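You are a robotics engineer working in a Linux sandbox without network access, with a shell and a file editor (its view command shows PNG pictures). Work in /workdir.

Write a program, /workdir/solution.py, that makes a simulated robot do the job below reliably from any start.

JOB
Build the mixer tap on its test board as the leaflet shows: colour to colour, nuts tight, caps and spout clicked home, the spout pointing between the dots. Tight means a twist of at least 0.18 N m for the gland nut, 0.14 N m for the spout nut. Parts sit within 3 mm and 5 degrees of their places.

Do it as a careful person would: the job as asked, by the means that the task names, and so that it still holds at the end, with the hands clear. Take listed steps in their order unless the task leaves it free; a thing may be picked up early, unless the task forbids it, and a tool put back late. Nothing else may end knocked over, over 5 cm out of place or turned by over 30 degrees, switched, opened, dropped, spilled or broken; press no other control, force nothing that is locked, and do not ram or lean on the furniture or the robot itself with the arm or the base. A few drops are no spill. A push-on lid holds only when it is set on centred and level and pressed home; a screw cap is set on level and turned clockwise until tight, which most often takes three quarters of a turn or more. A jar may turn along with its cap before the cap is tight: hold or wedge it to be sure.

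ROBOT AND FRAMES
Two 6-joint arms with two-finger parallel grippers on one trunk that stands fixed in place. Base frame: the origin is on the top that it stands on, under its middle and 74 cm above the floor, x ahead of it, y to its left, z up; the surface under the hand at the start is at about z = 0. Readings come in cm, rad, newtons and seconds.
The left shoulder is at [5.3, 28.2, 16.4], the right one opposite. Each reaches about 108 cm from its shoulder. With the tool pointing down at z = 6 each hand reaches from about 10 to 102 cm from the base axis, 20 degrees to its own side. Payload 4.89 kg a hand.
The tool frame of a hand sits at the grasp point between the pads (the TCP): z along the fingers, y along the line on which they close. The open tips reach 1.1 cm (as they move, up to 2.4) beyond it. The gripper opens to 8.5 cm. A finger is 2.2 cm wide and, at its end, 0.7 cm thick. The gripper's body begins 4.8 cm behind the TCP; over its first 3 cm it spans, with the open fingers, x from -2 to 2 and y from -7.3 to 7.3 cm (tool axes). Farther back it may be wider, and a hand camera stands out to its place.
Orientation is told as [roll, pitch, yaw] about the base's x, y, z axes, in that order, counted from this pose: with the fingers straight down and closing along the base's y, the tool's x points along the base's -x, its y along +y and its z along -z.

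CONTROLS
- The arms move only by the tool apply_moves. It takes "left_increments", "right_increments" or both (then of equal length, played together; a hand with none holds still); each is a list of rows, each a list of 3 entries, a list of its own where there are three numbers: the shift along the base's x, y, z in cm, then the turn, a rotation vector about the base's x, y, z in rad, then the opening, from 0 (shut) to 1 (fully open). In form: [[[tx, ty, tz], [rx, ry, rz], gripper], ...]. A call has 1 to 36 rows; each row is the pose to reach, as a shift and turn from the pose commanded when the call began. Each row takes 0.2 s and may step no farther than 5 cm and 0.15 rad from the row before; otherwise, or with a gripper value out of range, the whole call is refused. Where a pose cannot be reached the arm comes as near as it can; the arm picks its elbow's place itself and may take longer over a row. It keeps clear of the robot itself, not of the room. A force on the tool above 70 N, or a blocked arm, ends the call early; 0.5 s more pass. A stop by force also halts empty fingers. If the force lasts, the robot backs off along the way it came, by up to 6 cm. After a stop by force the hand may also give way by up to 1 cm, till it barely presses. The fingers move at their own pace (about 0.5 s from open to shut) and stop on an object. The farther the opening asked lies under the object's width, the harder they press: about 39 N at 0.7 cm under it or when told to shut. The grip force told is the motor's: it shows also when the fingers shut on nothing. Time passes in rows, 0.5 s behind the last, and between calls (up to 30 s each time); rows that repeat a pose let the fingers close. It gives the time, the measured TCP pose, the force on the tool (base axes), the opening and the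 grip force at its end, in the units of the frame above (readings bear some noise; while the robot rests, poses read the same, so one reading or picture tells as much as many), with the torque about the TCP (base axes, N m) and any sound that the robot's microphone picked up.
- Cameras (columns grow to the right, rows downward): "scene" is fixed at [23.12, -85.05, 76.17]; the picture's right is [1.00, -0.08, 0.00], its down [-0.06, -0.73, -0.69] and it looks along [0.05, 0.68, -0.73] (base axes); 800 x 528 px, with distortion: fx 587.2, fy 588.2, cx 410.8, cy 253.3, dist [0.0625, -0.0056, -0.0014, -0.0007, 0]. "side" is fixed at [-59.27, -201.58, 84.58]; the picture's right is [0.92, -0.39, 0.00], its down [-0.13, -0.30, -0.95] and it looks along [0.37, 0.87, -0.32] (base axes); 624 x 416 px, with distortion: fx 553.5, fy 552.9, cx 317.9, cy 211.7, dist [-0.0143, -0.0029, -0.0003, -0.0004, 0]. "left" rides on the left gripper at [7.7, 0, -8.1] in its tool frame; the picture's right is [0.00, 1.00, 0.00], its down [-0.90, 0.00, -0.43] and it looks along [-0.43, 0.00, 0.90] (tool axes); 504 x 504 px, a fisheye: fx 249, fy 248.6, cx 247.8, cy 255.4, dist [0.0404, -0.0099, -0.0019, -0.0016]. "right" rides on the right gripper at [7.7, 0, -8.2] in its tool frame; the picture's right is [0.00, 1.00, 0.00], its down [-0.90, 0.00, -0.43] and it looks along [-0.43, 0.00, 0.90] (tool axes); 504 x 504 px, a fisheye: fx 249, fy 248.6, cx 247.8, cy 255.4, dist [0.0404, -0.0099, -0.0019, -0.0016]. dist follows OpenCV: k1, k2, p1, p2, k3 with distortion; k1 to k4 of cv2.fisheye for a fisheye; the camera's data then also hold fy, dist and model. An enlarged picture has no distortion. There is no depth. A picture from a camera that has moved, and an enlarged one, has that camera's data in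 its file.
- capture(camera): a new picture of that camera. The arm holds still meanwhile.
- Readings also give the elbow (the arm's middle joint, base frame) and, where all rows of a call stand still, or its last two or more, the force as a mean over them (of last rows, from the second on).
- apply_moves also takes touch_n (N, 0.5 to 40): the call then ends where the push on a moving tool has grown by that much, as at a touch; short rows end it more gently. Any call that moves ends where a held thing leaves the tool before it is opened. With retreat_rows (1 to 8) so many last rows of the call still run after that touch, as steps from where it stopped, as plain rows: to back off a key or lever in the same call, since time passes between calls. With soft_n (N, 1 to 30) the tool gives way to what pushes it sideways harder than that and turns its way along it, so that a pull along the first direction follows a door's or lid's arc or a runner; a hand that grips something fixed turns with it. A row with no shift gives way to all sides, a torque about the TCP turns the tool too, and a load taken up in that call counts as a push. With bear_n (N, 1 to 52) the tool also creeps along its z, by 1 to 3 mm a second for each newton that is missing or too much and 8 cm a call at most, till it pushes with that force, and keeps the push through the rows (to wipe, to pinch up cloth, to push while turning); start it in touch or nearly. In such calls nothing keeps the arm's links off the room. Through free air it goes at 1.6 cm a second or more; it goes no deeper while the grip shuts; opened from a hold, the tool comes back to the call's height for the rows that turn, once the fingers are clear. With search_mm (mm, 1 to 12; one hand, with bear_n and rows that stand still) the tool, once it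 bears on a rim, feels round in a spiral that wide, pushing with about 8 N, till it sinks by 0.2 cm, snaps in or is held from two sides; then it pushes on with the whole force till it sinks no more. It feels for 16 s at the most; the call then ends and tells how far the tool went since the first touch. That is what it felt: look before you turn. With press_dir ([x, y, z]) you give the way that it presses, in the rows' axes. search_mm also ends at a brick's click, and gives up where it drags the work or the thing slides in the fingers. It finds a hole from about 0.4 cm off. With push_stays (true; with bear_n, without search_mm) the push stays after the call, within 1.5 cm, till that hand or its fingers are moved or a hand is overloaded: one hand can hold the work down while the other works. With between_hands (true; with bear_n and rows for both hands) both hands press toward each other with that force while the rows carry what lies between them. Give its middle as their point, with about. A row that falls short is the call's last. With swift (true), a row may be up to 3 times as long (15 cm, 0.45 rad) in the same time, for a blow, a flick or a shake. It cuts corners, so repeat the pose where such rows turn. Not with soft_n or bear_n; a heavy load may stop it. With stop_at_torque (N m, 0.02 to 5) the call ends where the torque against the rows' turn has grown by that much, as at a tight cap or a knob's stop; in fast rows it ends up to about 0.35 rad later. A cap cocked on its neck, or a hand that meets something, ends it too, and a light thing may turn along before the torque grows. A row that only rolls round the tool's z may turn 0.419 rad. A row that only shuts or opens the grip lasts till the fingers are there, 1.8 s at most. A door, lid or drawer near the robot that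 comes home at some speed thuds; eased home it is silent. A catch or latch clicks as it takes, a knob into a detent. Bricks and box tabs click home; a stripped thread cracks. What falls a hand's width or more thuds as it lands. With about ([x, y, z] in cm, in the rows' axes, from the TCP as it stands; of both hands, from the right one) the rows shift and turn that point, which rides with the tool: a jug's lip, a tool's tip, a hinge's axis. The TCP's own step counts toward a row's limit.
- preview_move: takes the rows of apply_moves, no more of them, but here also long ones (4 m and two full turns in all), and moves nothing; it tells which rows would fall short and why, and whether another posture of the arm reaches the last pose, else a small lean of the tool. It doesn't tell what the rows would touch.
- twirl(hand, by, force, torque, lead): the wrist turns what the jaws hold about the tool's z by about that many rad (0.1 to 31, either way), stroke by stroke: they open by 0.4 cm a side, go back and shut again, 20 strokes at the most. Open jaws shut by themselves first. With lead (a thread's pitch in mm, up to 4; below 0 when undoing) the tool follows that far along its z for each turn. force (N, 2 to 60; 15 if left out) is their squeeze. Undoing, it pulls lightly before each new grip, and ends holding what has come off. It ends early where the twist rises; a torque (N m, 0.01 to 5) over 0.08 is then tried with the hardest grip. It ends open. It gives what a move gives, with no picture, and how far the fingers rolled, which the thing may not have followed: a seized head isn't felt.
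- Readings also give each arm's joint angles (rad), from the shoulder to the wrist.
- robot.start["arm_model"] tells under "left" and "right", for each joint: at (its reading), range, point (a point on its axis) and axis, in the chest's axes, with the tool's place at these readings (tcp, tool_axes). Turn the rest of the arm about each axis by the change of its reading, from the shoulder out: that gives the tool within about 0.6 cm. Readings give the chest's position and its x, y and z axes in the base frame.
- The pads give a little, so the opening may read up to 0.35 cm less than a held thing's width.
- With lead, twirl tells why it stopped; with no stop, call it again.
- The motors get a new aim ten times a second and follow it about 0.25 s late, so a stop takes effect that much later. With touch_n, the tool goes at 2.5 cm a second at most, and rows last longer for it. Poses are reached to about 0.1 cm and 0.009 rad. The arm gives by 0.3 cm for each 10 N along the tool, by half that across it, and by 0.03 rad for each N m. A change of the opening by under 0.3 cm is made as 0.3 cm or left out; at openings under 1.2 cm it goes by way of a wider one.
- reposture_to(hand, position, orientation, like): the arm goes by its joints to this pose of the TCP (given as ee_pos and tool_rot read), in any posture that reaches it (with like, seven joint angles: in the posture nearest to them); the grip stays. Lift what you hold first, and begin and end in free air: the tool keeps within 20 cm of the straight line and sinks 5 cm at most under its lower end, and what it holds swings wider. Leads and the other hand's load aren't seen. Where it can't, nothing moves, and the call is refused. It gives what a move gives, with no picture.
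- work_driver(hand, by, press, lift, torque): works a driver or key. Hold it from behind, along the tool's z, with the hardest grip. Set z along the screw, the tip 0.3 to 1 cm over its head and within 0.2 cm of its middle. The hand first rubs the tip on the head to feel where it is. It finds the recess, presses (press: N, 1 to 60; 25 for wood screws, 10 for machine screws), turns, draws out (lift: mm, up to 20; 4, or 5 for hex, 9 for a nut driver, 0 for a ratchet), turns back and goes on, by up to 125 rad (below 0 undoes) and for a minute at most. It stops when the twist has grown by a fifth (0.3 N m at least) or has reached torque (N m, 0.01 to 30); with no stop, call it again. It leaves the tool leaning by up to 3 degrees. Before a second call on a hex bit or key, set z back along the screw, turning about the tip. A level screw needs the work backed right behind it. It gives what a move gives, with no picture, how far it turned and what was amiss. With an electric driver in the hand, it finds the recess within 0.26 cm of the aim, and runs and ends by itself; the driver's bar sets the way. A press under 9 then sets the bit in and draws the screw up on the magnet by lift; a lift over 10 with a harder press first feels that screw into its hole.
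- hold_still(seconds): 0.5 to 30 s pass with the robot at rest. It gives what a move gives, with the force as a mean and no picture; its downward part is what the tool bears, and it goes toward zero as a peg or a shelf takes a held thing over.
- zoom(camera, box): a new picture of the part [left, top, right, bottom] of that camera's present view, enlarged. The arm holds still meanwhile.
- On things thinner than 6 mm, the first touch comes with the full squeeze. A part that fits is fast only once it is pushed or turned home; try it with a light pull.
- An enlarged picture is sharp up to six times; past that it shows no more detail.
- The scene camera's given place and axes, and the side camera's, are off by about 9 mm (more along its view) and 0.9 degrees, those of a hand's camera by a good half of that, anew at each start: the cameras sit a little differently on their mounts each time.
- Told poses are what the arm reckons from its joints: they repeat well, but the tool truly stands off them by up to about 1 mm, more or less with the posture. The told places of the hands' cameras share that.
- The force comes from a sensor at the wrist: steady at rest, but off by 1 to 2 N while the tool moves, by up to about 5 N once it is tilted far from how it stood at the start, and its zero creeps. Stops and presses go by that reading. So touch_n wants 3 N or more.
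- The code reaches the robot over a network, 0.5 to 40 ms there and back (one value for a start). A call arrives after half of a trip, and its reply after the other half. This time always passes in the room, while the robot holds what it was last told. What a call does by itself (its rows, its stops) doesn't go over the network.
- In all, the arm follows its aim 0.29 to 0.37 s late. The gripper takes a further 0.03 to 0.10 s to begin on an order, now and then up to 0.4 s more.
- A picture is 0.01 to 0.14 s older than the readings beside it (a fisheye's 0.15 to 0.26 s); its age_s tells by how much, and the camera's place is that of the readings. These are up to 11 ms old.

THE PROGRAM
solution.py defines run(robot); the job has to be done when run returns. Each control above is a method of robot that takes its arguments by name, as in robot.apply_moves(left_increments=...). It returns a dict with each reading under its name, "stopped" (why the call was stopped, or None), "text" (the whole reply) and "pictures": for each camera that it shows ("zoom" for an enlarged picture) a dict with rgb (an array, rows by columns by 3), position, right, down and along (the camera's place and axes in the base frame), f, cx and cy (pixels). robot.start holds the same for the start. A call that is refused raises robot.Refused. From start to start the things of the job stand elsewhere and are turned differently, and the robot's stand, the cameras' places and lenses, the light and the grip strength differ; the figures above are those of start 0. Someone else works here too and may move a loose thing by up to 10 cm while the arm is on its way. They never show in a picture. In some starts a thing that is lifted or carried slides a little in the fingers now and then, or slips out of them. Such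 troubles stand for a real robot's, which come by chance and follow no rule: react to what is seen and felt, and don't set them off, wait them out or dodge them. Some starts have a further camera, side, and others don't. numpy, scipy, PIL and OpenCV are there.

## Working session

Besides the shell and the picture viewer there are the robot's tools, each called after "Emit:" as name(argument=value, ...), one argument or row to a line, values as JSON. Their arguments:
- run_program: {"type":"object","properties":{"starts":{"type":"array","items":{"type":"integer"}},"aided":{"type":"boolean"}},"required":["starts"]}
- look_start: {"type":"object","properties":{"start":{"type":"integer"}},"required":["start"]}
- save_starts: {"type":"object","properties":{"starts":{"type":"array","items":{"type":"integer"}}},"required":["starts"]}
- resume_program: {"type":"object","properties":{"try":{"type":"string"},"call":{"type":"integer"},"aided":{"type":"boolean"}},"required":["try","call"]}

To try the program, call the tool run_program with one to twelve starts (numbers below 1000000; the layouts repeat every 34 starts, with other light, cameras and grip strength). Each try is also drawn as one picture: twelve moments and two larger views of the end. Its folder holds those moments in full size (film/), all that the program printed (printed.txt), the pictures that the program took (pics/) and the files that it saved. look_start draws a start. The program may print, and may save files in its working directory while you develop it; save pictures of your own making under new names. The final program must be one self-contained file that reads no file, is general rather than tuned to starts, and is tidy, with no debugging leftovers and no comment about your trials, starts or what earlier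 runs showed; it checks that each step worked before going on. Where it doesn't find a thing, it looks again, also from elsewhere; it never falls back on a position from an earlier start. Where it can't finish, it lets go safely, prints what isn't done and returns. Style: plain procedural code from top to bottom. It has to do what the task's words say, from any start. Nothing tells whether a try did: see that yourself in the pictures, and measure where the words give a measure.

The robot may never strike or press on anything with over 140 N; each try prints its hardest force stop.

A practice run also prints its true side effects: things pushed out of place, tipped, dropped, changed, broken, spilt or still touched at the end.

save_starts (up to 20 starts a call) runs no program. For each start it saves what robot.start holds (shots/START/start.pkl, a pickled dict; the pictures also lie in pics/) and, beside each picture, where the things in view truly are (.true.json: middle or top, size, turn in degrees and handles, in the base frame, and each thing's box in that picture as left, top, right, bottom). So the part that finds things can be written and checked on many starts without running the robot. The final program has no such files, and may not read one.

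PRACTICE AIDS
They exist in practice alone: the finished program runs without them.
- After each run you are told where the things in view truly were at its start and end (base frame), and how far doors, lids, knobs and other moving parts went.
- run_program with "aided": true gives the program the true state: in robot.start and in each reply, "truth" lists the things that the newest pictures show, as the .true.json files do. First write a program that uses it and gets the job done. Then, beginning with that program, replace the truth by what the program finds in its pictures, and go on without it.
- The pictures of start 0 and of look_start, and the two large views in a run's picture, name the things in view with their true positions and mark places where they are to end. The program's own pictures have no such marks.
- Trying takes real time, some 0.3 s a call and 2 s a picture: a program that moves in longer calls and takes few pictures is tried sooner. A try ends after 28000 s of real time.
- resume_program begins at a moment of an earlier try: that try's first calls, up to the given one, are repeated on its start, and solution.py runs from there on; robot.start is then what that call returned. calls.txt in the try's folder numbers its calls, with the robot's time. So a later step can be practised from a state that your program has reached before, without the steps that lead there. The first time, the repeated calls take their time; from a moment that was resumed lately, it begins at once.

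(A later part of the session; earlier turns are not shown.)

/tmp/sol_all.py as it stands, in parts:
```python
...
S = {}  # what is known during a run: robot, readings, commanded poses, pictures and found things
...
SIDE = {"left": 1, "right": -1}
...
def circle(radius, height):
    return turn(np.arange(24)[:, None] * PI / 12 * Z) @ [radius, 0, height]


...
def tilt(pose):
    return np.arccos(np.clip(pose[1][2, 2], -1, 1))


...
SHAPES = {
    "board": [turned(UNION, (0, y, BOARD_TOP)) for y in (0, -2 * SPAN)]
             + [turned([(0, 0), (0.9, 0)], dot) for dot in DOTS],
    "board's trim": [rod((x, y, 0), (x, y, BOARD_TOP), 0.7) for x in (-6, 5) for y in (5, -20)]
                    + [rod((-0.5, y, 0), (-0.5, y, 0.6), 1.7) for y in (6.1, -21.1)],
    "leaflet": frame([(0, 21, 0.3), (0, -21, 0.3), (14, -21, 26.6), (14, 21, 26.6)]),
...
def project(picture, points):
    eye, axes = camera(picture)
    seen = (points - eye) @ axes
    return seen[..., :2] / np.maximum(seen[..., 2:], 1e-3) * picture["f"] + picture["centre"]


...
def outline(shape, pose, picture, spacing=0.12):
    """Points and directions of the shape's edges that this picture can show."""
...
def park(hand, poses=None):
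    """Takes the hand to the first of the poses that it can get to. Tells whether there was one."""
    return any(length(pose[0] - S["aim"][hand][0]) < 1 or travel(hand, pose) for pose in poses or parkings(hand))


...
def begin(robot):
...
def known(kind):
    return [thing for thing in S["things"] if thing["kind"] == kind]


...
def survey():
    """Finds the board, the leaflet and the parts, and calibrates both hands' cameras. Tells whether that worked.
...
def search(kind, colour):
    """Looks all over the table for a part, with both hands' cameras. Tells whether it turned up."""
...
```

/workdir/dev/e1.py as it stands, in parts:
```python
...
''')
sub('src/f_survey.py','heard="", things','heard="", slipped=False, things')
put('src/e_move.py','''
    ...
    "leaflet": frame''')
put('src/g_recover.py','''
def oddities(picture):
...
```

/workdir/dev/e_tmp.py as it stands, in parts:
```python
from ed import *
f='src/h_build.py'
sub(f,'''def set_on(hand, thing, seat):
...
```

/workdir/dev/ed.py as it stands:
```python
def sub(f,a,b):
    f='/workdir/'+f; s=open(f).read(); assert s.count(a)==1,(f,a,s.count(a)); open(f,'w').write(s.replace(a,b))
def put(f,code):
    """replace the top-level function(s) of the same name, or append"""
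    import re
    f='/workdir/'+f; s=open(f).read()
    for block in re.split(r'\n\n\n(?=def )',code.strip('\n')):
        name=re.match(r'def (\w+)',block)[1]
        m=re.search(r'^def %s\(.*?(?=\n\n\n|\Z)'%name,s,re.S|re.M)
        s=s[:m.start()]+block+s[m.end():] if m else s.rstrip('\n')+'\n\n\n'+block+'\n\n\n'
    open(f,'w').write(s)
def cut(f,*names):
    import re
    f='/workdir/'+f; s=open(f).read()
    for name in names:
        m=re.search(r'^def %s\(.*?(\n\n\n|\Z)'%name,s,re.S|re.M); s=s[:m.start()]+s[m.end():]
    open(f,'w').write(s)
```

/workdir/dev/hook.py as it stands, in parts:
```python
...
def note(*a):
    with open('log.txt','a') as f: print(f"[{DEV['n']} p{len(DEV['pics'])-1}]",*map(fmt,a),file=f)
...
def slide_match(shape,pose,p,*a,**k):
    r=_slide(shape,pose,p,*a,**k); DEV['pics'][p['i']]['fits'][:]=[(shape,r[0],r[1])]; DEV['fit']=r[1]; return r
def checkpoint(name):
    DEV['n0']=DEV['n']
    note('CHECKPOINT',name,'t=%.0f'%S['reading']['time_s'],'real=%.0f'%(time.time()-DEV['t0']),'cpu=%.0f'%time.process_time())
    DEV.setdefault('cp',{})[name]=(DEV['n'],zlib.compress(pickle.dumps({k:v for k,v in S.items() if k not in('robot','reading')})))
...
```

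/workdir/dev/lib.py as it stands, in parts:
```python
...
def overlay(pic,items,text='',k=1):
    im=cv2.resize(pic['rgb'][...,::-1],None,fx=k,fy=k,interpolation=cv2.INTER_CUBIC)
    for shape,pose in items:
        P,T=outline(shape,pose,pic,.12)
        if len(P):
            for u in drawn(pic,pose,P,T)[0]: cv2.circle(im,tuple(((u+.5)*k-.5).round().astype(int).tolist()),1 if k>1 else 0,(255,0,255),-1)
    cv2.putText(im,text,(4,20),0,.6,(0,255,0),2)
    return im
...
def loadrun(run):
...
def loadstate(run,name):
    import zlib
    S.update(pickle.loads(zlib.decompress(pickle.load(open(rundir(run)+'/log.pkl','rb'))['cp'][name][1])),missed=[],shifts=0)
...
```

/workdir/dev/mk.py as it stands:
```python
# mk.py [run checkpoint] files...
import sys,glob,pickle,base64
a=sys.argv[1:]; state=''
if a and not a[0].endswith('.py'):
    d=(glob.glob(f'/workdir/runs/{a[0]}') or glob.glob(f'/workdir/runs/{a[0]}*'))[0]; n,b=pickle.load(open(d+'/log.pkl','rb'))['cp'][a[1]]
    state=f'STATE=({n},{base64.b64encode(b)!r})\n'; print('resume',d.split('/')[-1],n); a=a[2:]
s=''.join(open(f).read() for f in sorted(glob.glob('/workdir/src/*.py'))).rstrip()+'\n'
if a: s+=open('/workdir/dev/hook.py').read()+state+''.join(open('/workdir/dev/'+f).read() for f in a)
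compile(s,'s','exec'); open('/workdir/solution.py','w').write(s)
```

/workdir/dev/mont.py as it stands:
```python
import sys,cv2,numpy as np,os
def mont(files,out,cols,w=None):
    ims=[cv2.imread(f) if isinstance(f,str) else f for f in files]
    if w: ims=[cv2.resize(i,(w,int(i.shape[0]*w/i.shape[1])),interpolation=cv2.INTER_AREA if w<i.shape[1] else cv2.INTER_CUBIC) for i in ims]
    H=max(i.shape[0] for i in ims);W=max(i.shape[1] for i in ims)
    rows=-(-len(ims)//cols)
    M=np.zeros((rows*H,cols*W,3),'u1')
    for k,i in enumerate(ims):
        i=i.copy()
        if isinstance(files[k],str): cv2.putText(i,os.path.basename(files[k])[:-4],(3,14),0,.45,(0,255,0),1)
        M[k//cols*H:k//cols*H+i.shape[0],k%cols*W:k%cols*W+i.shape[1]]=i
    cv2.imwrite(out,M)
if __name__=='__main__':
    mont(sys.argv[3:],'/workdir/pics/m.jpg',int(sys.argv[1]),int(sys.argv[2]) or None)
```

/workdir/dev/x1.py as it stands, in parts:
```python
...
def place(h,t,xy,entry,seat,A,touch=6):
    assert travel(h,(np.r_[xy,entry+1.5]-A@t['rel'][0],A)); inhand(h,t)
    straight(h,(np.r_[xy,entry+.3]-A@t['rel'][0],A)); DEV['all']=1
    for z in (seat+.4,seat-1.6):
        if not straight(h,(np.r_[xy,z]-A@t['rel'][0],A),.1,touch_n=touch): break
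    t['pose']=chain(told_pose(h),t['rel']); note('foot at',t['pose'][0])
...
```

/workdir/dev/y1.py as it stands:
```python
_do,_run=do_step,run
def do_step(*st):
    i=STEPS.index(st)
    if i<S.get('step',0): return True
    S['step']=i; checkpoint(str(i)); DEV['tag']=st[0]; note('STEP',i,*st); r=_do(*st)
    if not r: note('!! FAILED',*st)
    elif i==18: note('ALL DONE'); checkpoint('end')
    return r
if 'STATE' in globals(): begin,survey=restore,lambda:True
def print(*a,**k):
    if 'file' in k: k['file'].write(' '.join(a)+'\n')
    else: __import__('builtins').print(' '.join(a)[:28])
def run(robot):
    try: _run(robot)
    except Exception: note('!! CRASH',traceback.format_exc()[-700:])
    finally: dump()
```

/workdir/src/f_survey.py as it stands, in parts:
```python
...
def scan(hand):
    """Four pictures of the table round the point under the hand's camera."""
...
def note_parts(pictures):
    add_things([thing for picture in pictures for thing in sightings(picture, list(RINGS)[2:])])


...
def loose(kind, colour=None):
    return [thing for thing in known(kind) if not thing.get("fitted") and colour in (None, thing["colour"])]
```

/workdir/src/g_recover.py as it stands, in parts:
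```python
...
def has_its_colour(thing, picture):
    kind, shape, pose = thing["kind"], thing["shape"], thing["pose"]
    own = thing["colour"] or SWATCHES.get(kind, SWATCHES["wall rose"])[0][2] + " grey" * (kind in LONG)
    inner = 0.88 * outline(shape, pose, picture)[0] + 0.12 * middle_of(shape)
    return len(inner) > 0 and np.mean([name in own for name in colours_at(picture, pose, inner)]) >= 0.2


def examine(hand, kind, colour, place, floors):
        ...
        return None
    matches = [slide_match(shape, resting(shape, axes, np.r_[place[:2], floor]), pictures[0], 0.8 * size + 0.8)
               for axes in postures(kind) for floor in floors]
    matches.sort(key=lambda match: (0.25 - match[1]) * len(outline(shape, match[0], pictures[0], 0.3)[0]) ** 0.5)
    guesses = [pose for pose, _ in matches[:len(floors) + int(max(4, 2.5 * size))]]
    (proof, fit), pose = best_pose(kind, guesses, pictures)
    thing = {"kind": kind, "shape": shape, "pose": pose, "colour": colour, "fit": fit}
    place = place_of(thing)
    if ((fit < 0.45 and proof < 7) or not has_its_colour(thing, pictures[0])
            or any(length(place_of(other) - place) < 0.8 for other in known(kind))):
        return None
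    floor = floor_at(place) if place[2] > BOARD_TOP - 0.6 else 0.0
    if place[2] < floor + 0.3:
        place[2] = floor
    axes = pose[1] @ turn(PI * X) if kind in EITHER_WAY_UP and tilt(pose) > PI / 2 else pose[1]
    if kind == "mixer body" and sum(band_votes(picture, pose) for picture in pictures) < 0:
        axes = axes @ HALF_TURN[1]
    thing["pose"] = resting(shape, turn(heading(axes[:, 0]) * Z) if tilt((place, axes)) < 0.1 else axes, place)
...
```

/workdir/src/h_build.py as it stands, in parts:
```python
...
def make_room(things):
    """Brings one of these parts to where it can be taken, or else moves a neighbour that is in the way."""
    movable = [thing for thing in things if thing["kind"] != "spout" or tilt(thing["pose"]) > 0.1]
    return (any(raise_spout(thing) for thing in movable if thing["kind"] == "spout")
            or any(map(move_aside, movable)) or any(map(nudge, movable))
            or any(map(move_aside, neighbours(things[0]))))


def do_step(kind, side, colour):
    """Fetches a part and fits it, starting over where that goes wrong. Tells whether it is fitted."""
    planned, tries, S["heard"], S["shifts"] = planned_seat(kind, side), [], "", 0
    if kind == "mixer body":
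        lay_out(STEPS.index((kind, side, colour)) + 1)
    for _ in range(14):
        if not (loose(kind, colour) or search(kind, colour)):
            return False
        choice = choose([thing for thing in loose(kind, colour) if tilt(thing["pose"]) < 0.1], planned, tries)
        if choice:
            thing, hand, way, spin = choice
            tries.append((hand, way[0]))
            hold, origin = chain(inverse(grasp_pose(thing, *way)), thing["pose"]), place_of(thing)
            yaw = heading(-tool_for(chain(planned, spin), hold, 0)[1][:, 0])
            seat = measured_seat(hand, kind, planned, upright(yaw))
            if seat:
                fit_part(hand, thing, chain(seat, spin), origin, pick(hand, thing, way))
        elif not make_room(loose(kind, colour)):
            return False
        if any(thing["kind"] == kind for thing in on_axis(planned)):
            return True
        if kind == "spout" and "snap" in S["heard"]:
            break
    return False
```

```bash
cd /workdir && cat dev/hook.py | cut -c1-220 | head -70; cat > dev/x200.py <<'EOF'
_bp=best_pose
def best_pose(kind,g,p):
    r=_bp(kind,g,p); note('BEST',kind,r[0],r[1][0],tilt(r[1]),[round(slide_match(SHAPES[kind],r[1],q,0.03)[1],2) for q in p]); return r
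def _run(robot):
    begin(robot)
    note('survey',survey(),[(t['kind'],t['pose'][0].round(0)) for t in S['things']])
    checkpoint('s')
    for hand in SIDE: park(hand)
    note('search',search('mixer body',None),[(t['kind'],t['pose'][0].round(0),t['fit']) for t in known('mixer body')])
EOF
python dev/mk.py y1.py x200.py
```

```text
# ======== development hooks (not part of the final program)
import pickle,time,os,base64,zlib,traceback
np.set_printoptions(suppress=True,precision=2,linewidth=220,legacy='1.25')
DEV={'n':0,'pics':[],'t0':time.time(),'d':0}
def fmt(x):
    if isinstance(x,(float,np.floating)): return '%.2f'%x
    if isinstance(x,dict) and 'kind' in x: return brief(x)
    if isinstance(x,dict) and 'rgb' in x: return 'pic%d'%x['i']
    if isinstance(x,np.ndarray) and x.shape==(3,3):
        e=Rotation.from_matrix(x if x[2,2]>0 else x@DOWN).as_euler('ZYX',degrees=True); return ('' if x[2,2]>0 else 'd')+'<%.1f %.1f %.1f>'%tuple(e)
    if isinstance(x,np.ndarray): return '['+' '.join('%.2f'%v for v in x.ravel())+']'
    if isinstance(x,(tuple,list)): return '('+' '.join(map(fmt,x))+')'
    return str(x)
def brief(t): return '%s%s(%.1f,%.1f%s%s %.2f)'%(t['colour'][0]+'.' if t.get('colour') in('red','blue') else '',t['kind'][0]+t['kind'].split()[-1][:4],*t['pose'][0][:2],' y%.0f'%np.degrees(heading(t['pose'][1][:,0])) if 
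def note(*a):
    with open('log.txt','a') as f: print(f"[{DEV['n']} p{len(DEV['pics'])-1}]",*map(fmt,a),file=f)
_act=act
def act(control,**k):
    DEV['n']+=1
    assert DEV['n']<DEV.get('n0',0)+700,'too many calls'
    r=_act(control,**k)
    if control=='preview_move' and 'short' in r['text']: note('  preview',len(list(k.values())[0]),r['text'].split('(',1)[-1][:70])
    if control not in('zoom','capture','preview_move'):
        h=k.get('hand') or ('left' if 'left_increments' in k else 'right')
        o={a:b for a,b in k.items() if 'increments' not in a and a!='hand'}
        ex={a:b for a,b in r.items() if not a.startswith(('left_','right_','chest','stopped in')) and a not in('text','pictures','time_s','truth','stops so far','head pan, tilt') and 'joints allow' not in a and b is not 
        if 'tr' in DEV: DEV['tr'].append('%.2f:%.0f'%(r[h+'_ee_pos'][2],r[h+'_ft_force'][2])+('(%.0f)'%np.hypot(*r[h+'_ft_force'][:2]) if np.hypot(*r[h+'_ft_force'][:2])>6 else ''))
        if 'stopped' in ex: ex['stopped']=ex['stopped'].split(': ',1)[-1].replace('the force on the tool changed by as much as was asked','touch').split('; the commanded')[0].replace('the twist at the wrist rose to the t
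        odd=ex.get('stopped','touch') not in('touch','tight') or ex.get('heard','snap')!='snap' or any('reach' in a for a in ex)
        if ex or DEV.get('all'): note('!!' if odd else ' ',h[0],control[:5],np.array(r[h+'_ee_pos']),'F',np.array(r[h+'_ft_force']),'g',r[h+'_finger_gap'],str(ex)[:300])
    return r
_look=look
def look(*a,**k):
    p=_look(*a,**k); p['i']=len(DEV['pics']); p['call']=DEV['n']
    DEV['pics'].append({**{k:v for k,v in p.items() if k not in('rgb','edges')},'fits':[],'tag':DEV.get('tag','')})
    return p
_refine=refine
def refine(shape,pose,pictures,*a,**k):
    r=_refine(shape,pose,pictures,*a,**k)
    for p in pictures: DEV['pics'][p['i']]['fits'][:]=[(shape,r[0],r[1])]
    return r
_slide=slide_match
def slide_match(shape,pose,p,*a,**k):
    r=_slide(shape,pose,p,*a,**k); DEV['pics'][p['i']]['fits'][:]=[(shape,r[0],r[1])]; DEV['fit']=r[1]; return r
def checkpoint(name):
    DEV['n0']=DEV['n']
    note('CHECKPOINT',name,'t=%.0f'%S['reading']['time_s'],'real=%.0f'%(time.time()-DEV['t0']),'cpu=%.0f'%time.process_time())
    DEV.setdefault('cp',{})[name]=(DEV['n'],zlib.compress(pickle.dumps({k:v for k,v in S.items() if k not in('robot','reading')})))
def dump():
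    pickle.dump(dict(pics=DEV['pics'],mount=S.get('mount'),fix=S.get('fix'),cp=DEV.get('cp'),things=S.get('things')),open('log.pkl','wb'))
def restore(robot):
    S.update(pickle.loads(zlib.decompress(base64.b64decode(STATE[1]))),robot=robot,reading=robot.start,slipped=False,missed=[]); DEV['n']=DEV['n0']=STATE[0]
    if 'left_ee_pos' not in robot.start: act('hold_still',seconds=.5)
    for h in SIDE if S.pop('reaim',0) else (): S['aim'][h]=told_pose(h); S['gap'][h]=S['jaws'][h]=finger_gap(h)
_push=push
def push(h,stop,limit):
    DEV['tr']=[]; r=_push(h,stop,limit); note(' push',stop,limit,'->',r,*DEV.pop('tr')); return r
def spy(name,extra=lambda *a,**k:()):
    if name not in globals(): return
    f=globals()[name]
    def g(*a,**k):
        r=f(*a,**k); note(('!! ' if r is not None and not isinstance(r,tuple) and not r and name not in('examine','out_of_reach') else '')+name,r,*extra(*a,**k)); return r
    globals()[name]=g
for n in 'find_spout choose measure set_on tighten press_home seated deliver secure take_on_tap put_back look_round search make_room out_of_reach lift nudge raise_spout take_as_it_lies'.split(): spy(n)
spy('measured_seat',lambda *a:(DEV['fit'],))
for n in 'hold_seen','swing_seen': spy(n,lambda h,t:('nominal',t['hold'],'g',finger_gap(h),S['reading'][h+'_grip_force']))
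spy('examine',lambda h,k,c,p,f:(p,place_of(S['things'][-1])[2],DEV.pop('best',None)))
spy('carry_over',lambda h,t,g,e,s:(h,t['kind'],g,e))
_best=best_pose
```

Emit:
run_program(
  starts=[200],
)

```text
start 200: the program ran to its end; ended at 239 s after 146 calls; force stops 0; side effects: none; picture: runs/073_start200/film.png
truly, at the start (base frame, cm): mixer body middle [2.8, 22.4, 3.1], turned -114.0 degrees; wall rose middle [34.0, -23.2, 0.8], turned 130.0 degrees; union seal middle [25.8, -50.4, 0.4], turned 106.0 degrees; red cartridge middle [17.7, -60.9, 3.5], turned -28.0 degrees; valve cover middle [27.2, -11.2, 1.0], turned -9.0 degrees; cross lever middle [25.3, -33.8, 0.9], turned 69.0 degrees; wall rose middle [-9.2, -54.9, 0.8], turned -66.0 degrees; union seal middle [26.8, -70.0, 0.4], turned 137.0 degrees; blue cartridge middle [35.6, -16.0, 3.5], turned -16.0 degrees; valve cover middle [32.1, 10.7, 1.0], turned 177.0 degrees; cross lever middle [36.0, -62.5, 0.9], turned -116.0 degrees; spout bush middle [10.0, -59.2, 1.6], turned -173.0 degrees; spout ring middle [3.6, -26.2, 0.4], turned -14.0 degrees; gland nut middle [12.1, 1.1, 0.7], turned -119.0 degrees; red index cap middle [20.3, -1.4, 0.6], turned -85.0 degrees; gland nut middle [20.5, 6.6, 0.7], turned -107.0 degrees
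truly, at the end (base frame, cm): mixer body middle [2.8, 22.4, 3.1], turned -114.0 degrees; wall rose middle [34.0, -23.2, 0.8], turned 130.0 degrees; union seal middle [25.8, -50.4, 0.4], turned 106.0 degrees; red cartridge middle [17.7, -60.9, 3.5], turned -28.0 degrees; valve cover middle [27.2, -11.2, 1.0], turned -9.0 degrees; cross lever middle [25.3, -33.8, 0.9], turned 69.0 degrees; wall rose middle [-9.2, -54.9, 0.8], turned -66.0 degrees; union seal middle [26.8, -70.0, 0.4], turned 137.0 degrees; blue cartridge middle [35.6, -16.0, 3.5], turned -16.0 degrees; valve cover middle [32.1, 10.7, 1.0], turned 177.0 degrees; cross lever middle [36.0, -62.5, 0.9], turned -116.0 degrees; spout bush middle [10.0, -59.2, 1.6], turned -173.0 degrees; spout ring middle [3.6, -26.2, 0.4], turned -14.0 degrees; gland nut middle [12.1, 1.1, 0.7], turned -119.0 degrees; red index cap middle [20.3, -1.4, 0.6], turned -85.0 degrees; gland nut middle [20.5, 6.6, 0.7], turned -107.0 degrees
```

```bash
cd /workdir && cut -c1-900 runs/073_start200/log.txt | tail -20
```

```text
[16 p5] find_spout sspou(20.7,25.1 y-10 0.55)
[18 p5]   no travel left ([28.06 67.87 38.00] d<72.8 0.0 0.0>)
[88 p41] calibrate True right ([0.28 0.39 -0.67] <-0.3 0.2 -0.4>)
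[91 p42] find_board None None 0.30
[121 p50] calibrate True left ([-0.01 0.00 0.50] <-0.6 0.1 -0.7>)
[125 p51] find_board None ([16.46 -20.00 0.00] <-0.2 0.0 0.0>) 0.78
[125 p51]   no travel left ([43.71 -22.26 46.28] d<-17.2 0.0 0.0>)
[128 p52] find_leaflet None ([40.83 -22.65 0.00] <-2.2 0.0 0.0>) 0.84
[128 p52] added b.ccart(35.5,-15.9 0.77) r.ccart(17.7,-61.0 0.73) cleve(36.0,-62.6 y-115 0.73) cleve(25.3,-33.8 y-111 0.69) gnut(12.2,1.1 0.92) gnut(20.5,6.6 0.89) b.icap(28.9,-4.8 0.92) r.icap(20.2,-1.3 0.84) sbush(9.9,-59.2 0.76) sbush(-1.5,16.1 0.57) snut(25.1,-21.3 0.90) sring(3.5,-26.2 0.90) useal(26.7,-70.0 0.83) useal(25.8,-50.5 0.80) vcove(27.2,-11.3 0.81) vcove(32.0,10.7 0.79) wrose(34.0,-23.1 0.85)
[128 p52] survey True ((spout [21.00 25.00 0.00]) (stand [20.00 25.00 0.00]) (wall rose [34.00 -23.00 0.00]) (spout nut [25.00 -21.00 0.00]) (spout ring [4.00 -26.00 0.00]) (gland nut [12.00 1.00 0.00]) (gland nut [20.00 7.00 0.00]) (valve cover [27.00 -11.00 0.00]) (valve cover [32.00 11.00 0.00]) (cartridge [35.00 -16.00 0.00]) (union seal [27.00 -70.00 0.00]) (index cap [29.00 -5.00 0.00]) (union seal [26.00 -50.00 0.00]) (spout bush [10.00 -59.00 0.00]) (cartridge [18.00 -61.00 0.00]) (cross lever [36.00 -63.00 0.00]) (index cap [20.00 -1.00 0.00]) (cross lever [25.00 -34.00 0.00]) (spout bush [-2.00 16.00 0.00]))
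[128 p52] CHECKPOINT s t=193 real=186 cpu=32
[131 p52]   no travel left ([28.06 67.87 38.00] d<72.8 0.0 0.0>)
[140 p57]   no travel left ([52.71 63.10 28.37] d<-58.7 0.0 0.0>)
[143 p58]   no travel left ([68.05 37.89 28.35] d<-58.7 0.0 0.0>)
[143 p58]   no travel left ([38.16 54.25 28.37] d<-58.7 0.0 0.0>)
[143 p58]   no travel left ([67.66 54.92 28.36] d<-58.7 0.0 0.0>)
[146 p59] BEST mixer body (13.94 0.48) [58.88 40.57 -1.99] 1.16 (0.56 0.29 0.58)
[146 p59] examine mbody(58.9,40.6 y89 tilt66 0.48) [50.69 49.96 1.00] 0.00 (13.94 0.48)
[146 p59] search True
[146 p59] search True ((mixer body [59.00 41.00 2.00] 0.48))
```

```bash
cd /workdir && cat > dev/t201.py <<'EOF'
exec(open('/workdir/dev/lib.py').read())
D=loadrun('073_start200'); V=D['pics'][57:60]
shape=SHAPES['mixer body']
t=[t for t in D['things'] if t['kind']=='mixer body'][0]
pose=(np.array([58.88,40.57,-1.99]),t['pose'][1])
for p in V: print(p['f'],p['centre'],p['rgb'].shape,len(outline(shape,pose,p)[0]),slide_match(shape,pose,p,.03)[1])
ims=[overlay(p,[(shape,pose)]) for p in V]
for im,p in zip(ims,V): cv2.circle(im,tuple(project(p,p['at']).astype(int).tolist()),6,(0,255,0),2)
mont(ims,'/workdir/pics/m.jpg',3,500)
EOF
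python dev/t201.py; grep -n "def place_of" -A12 src/*.py; grep -n "def resting" -A8 src/*.py
```

```text
369.8 [251.3 451. ] (504, 504, 3) 1089 0.5658920774085131
221.9 [ 28.  475.6] (504, 504, 3) 975 0.28795872536581496
202.6 [ 69.3 434.3] (504, 504, 3) 1404 0.5847562683090408
src/b_shapes.py:94:def place_of(thing):
src/b_shapes.py-95-    """The point under the thing's middle, at the height of its lowest point."""
src/b_shapes.py-96-    origin, axes = thing["pose"]
src/b_shapes.py-97-    return origin - resting(thing["shape"], axes, np.zeros(3))[0]
src/b_shapes.py-98-
src/b_shapes.py-99-
src/b_shapes.py-100-def focus_of(thing):
src/b_shapes.py-101-    """The middle and the half width of a close picture of the thing."""
src/b_shapes.py-102-    height = height_of(thing["shape"])
src/b_shapes.py-103-    return thing["pose"][0] + 0.65 * height * thing["pose"][1][:, 2], max(radius_of(thing["kind"]), 0.35 * height) + 1.5
src/b_shapes.py-104-
src/b_shapes.py-105-
src/b_shapes.py:89:def resting(shape, axes, place):
src/b_shapes.py-90-    """The pose in which the shape, turned to these axes, rests with its middle over a point of a level surface."""
src/b_shapes.py-91-    return place - axes @ middle_of(shape) * [1, 1, 0] + height_of(shape, -axes[2]) * Z, axes
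src/b_shapes.py-92-
src/b_shapes.py-93-
src/b_shapes.py-94-def place_of(thing):
src/b_shapes.py-95-    """The point under the thing's middle, at the height of its lowest point."""
src/b_shapes.py-96-    origin, axes = thing["pose"]
src/b_shapes.py-97-    return origin - resting(thing["shape"], axes, np.zeros(3))[0]
```

View /workdir/pics/m.jpg

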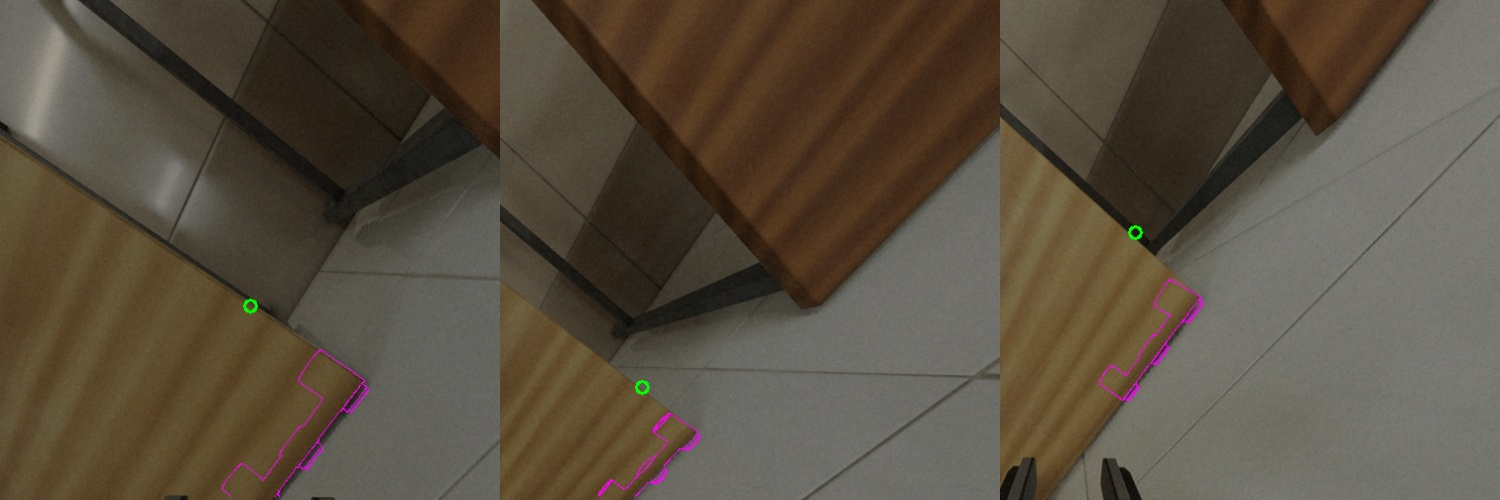

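```bash
cd /workdir/dev && cat > e200.py <<'EOF'
from ed import sub
sub('src/f_survey.py','''    for hand in SIDE:
        if not known("spout"):
            scan(hand)
    pictures, boards = {hand: [] for hand in SIDE}, {hand: [] for hand in SIDE}
''','''    pictures = {hand: [] if known("spout") else scan(hand) for hand in SIDE}
    boards = {hand: [] for hand in SIDE}
''')
sub('src/g_recover.py','''    if ((fit < 0.45 and proof < 7) or not has_its_colour(thing, pictures[0])
''','''    if ((fit < 0.45 and proof < 7) or place[2] < -1.5 or not has_its_colour(thing, pictures[0])
''')
sub('src/h_build.py','''        elif not make_room(loose(kind, colour)):
''','''        elif not (make_room(loose(kind, colour)) or kind != "spout" and search(kind, colour)):
''')
EOF
python e200.py; cd ..; cat > dev/t202.py <<'EOF'
exec(open('/workdir/dev/lib.py').read())
D=loadrun('073_start200'); loadstate('073_start200','s')
S['things']=S['things'][:2]
P=[p for p in D['pics'][:53] if p['half']==14]
print([p['i'] for p in P])
note_parts(P)
print([(t['kind'],t['pose'][0].round(0)[:2].tolist(),round(t['fit'],2)) for t in S['things'][2:]])
EOF
python dev/t202.py; grep -h "examine " runs/0[5-7]*/log.txt | grep -v "examine None" | awk '{print}' | sed -E 's/.*\] (-?[0-9.]+) \(.*/\1/' | sort -n | uniq -c | head
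```

```text
[0, 1, 2, 3, 6, 7, 8, 9, 10, 11, 12, 13, 14, 15, 16, 17, 18, 19, 20, 21, 22, 23, 24, 25, 26, 27, 28, 29, 30, 31, 32, 33]
[('mixer body', [3.0, 23.0], 0.7), ('wall rose', [34.0, -23.0], 0.85), ('spout nut', [25.0, -21.0], 0.9), ('spout ring', [4.0, -26.0], 0.9), ('gland nut', [12.0, 1.0], 0.92), ('gland nut', [20.0, 7.0], 0.89), ('valve cover', [27.0, -11.0], 0.81), ('valve cover', [32.0, 11.0], 0.79), ('cartridge', [35.0, -16.0], 0.77), ('union seal', [27.0, -70.0], 0.83), ('index cap', [29.0, -5.0], 0.92), ('union seal', [26.0, -50.0], 0.8), ('spout bush', [10.0, -59.0], 0.76), ('cartridge', [18.0, -61.0], 0.73), ('cross lever', [36.0, -63.0], 0.73), ('index cap', [20.0, -1.0], 0.84), ('cross lever', [25.0, -34.0], 0.69)]
    316 0.00
      1 0.40
     21 1.80
      1 5.01
      1 5.72
      1 6.12
      1 7.00
      1 7.04
      1 7.76
      1 8.67
```

```bash
cd /workdir && python dev/mk.py && cp solution.py keep/solution_074.py && awk 'length>120' solution.py | wc -l && python -m pyflakes solution.py 2>&1 | head
```

```text
0
python3.13: No module named pyflakes
```

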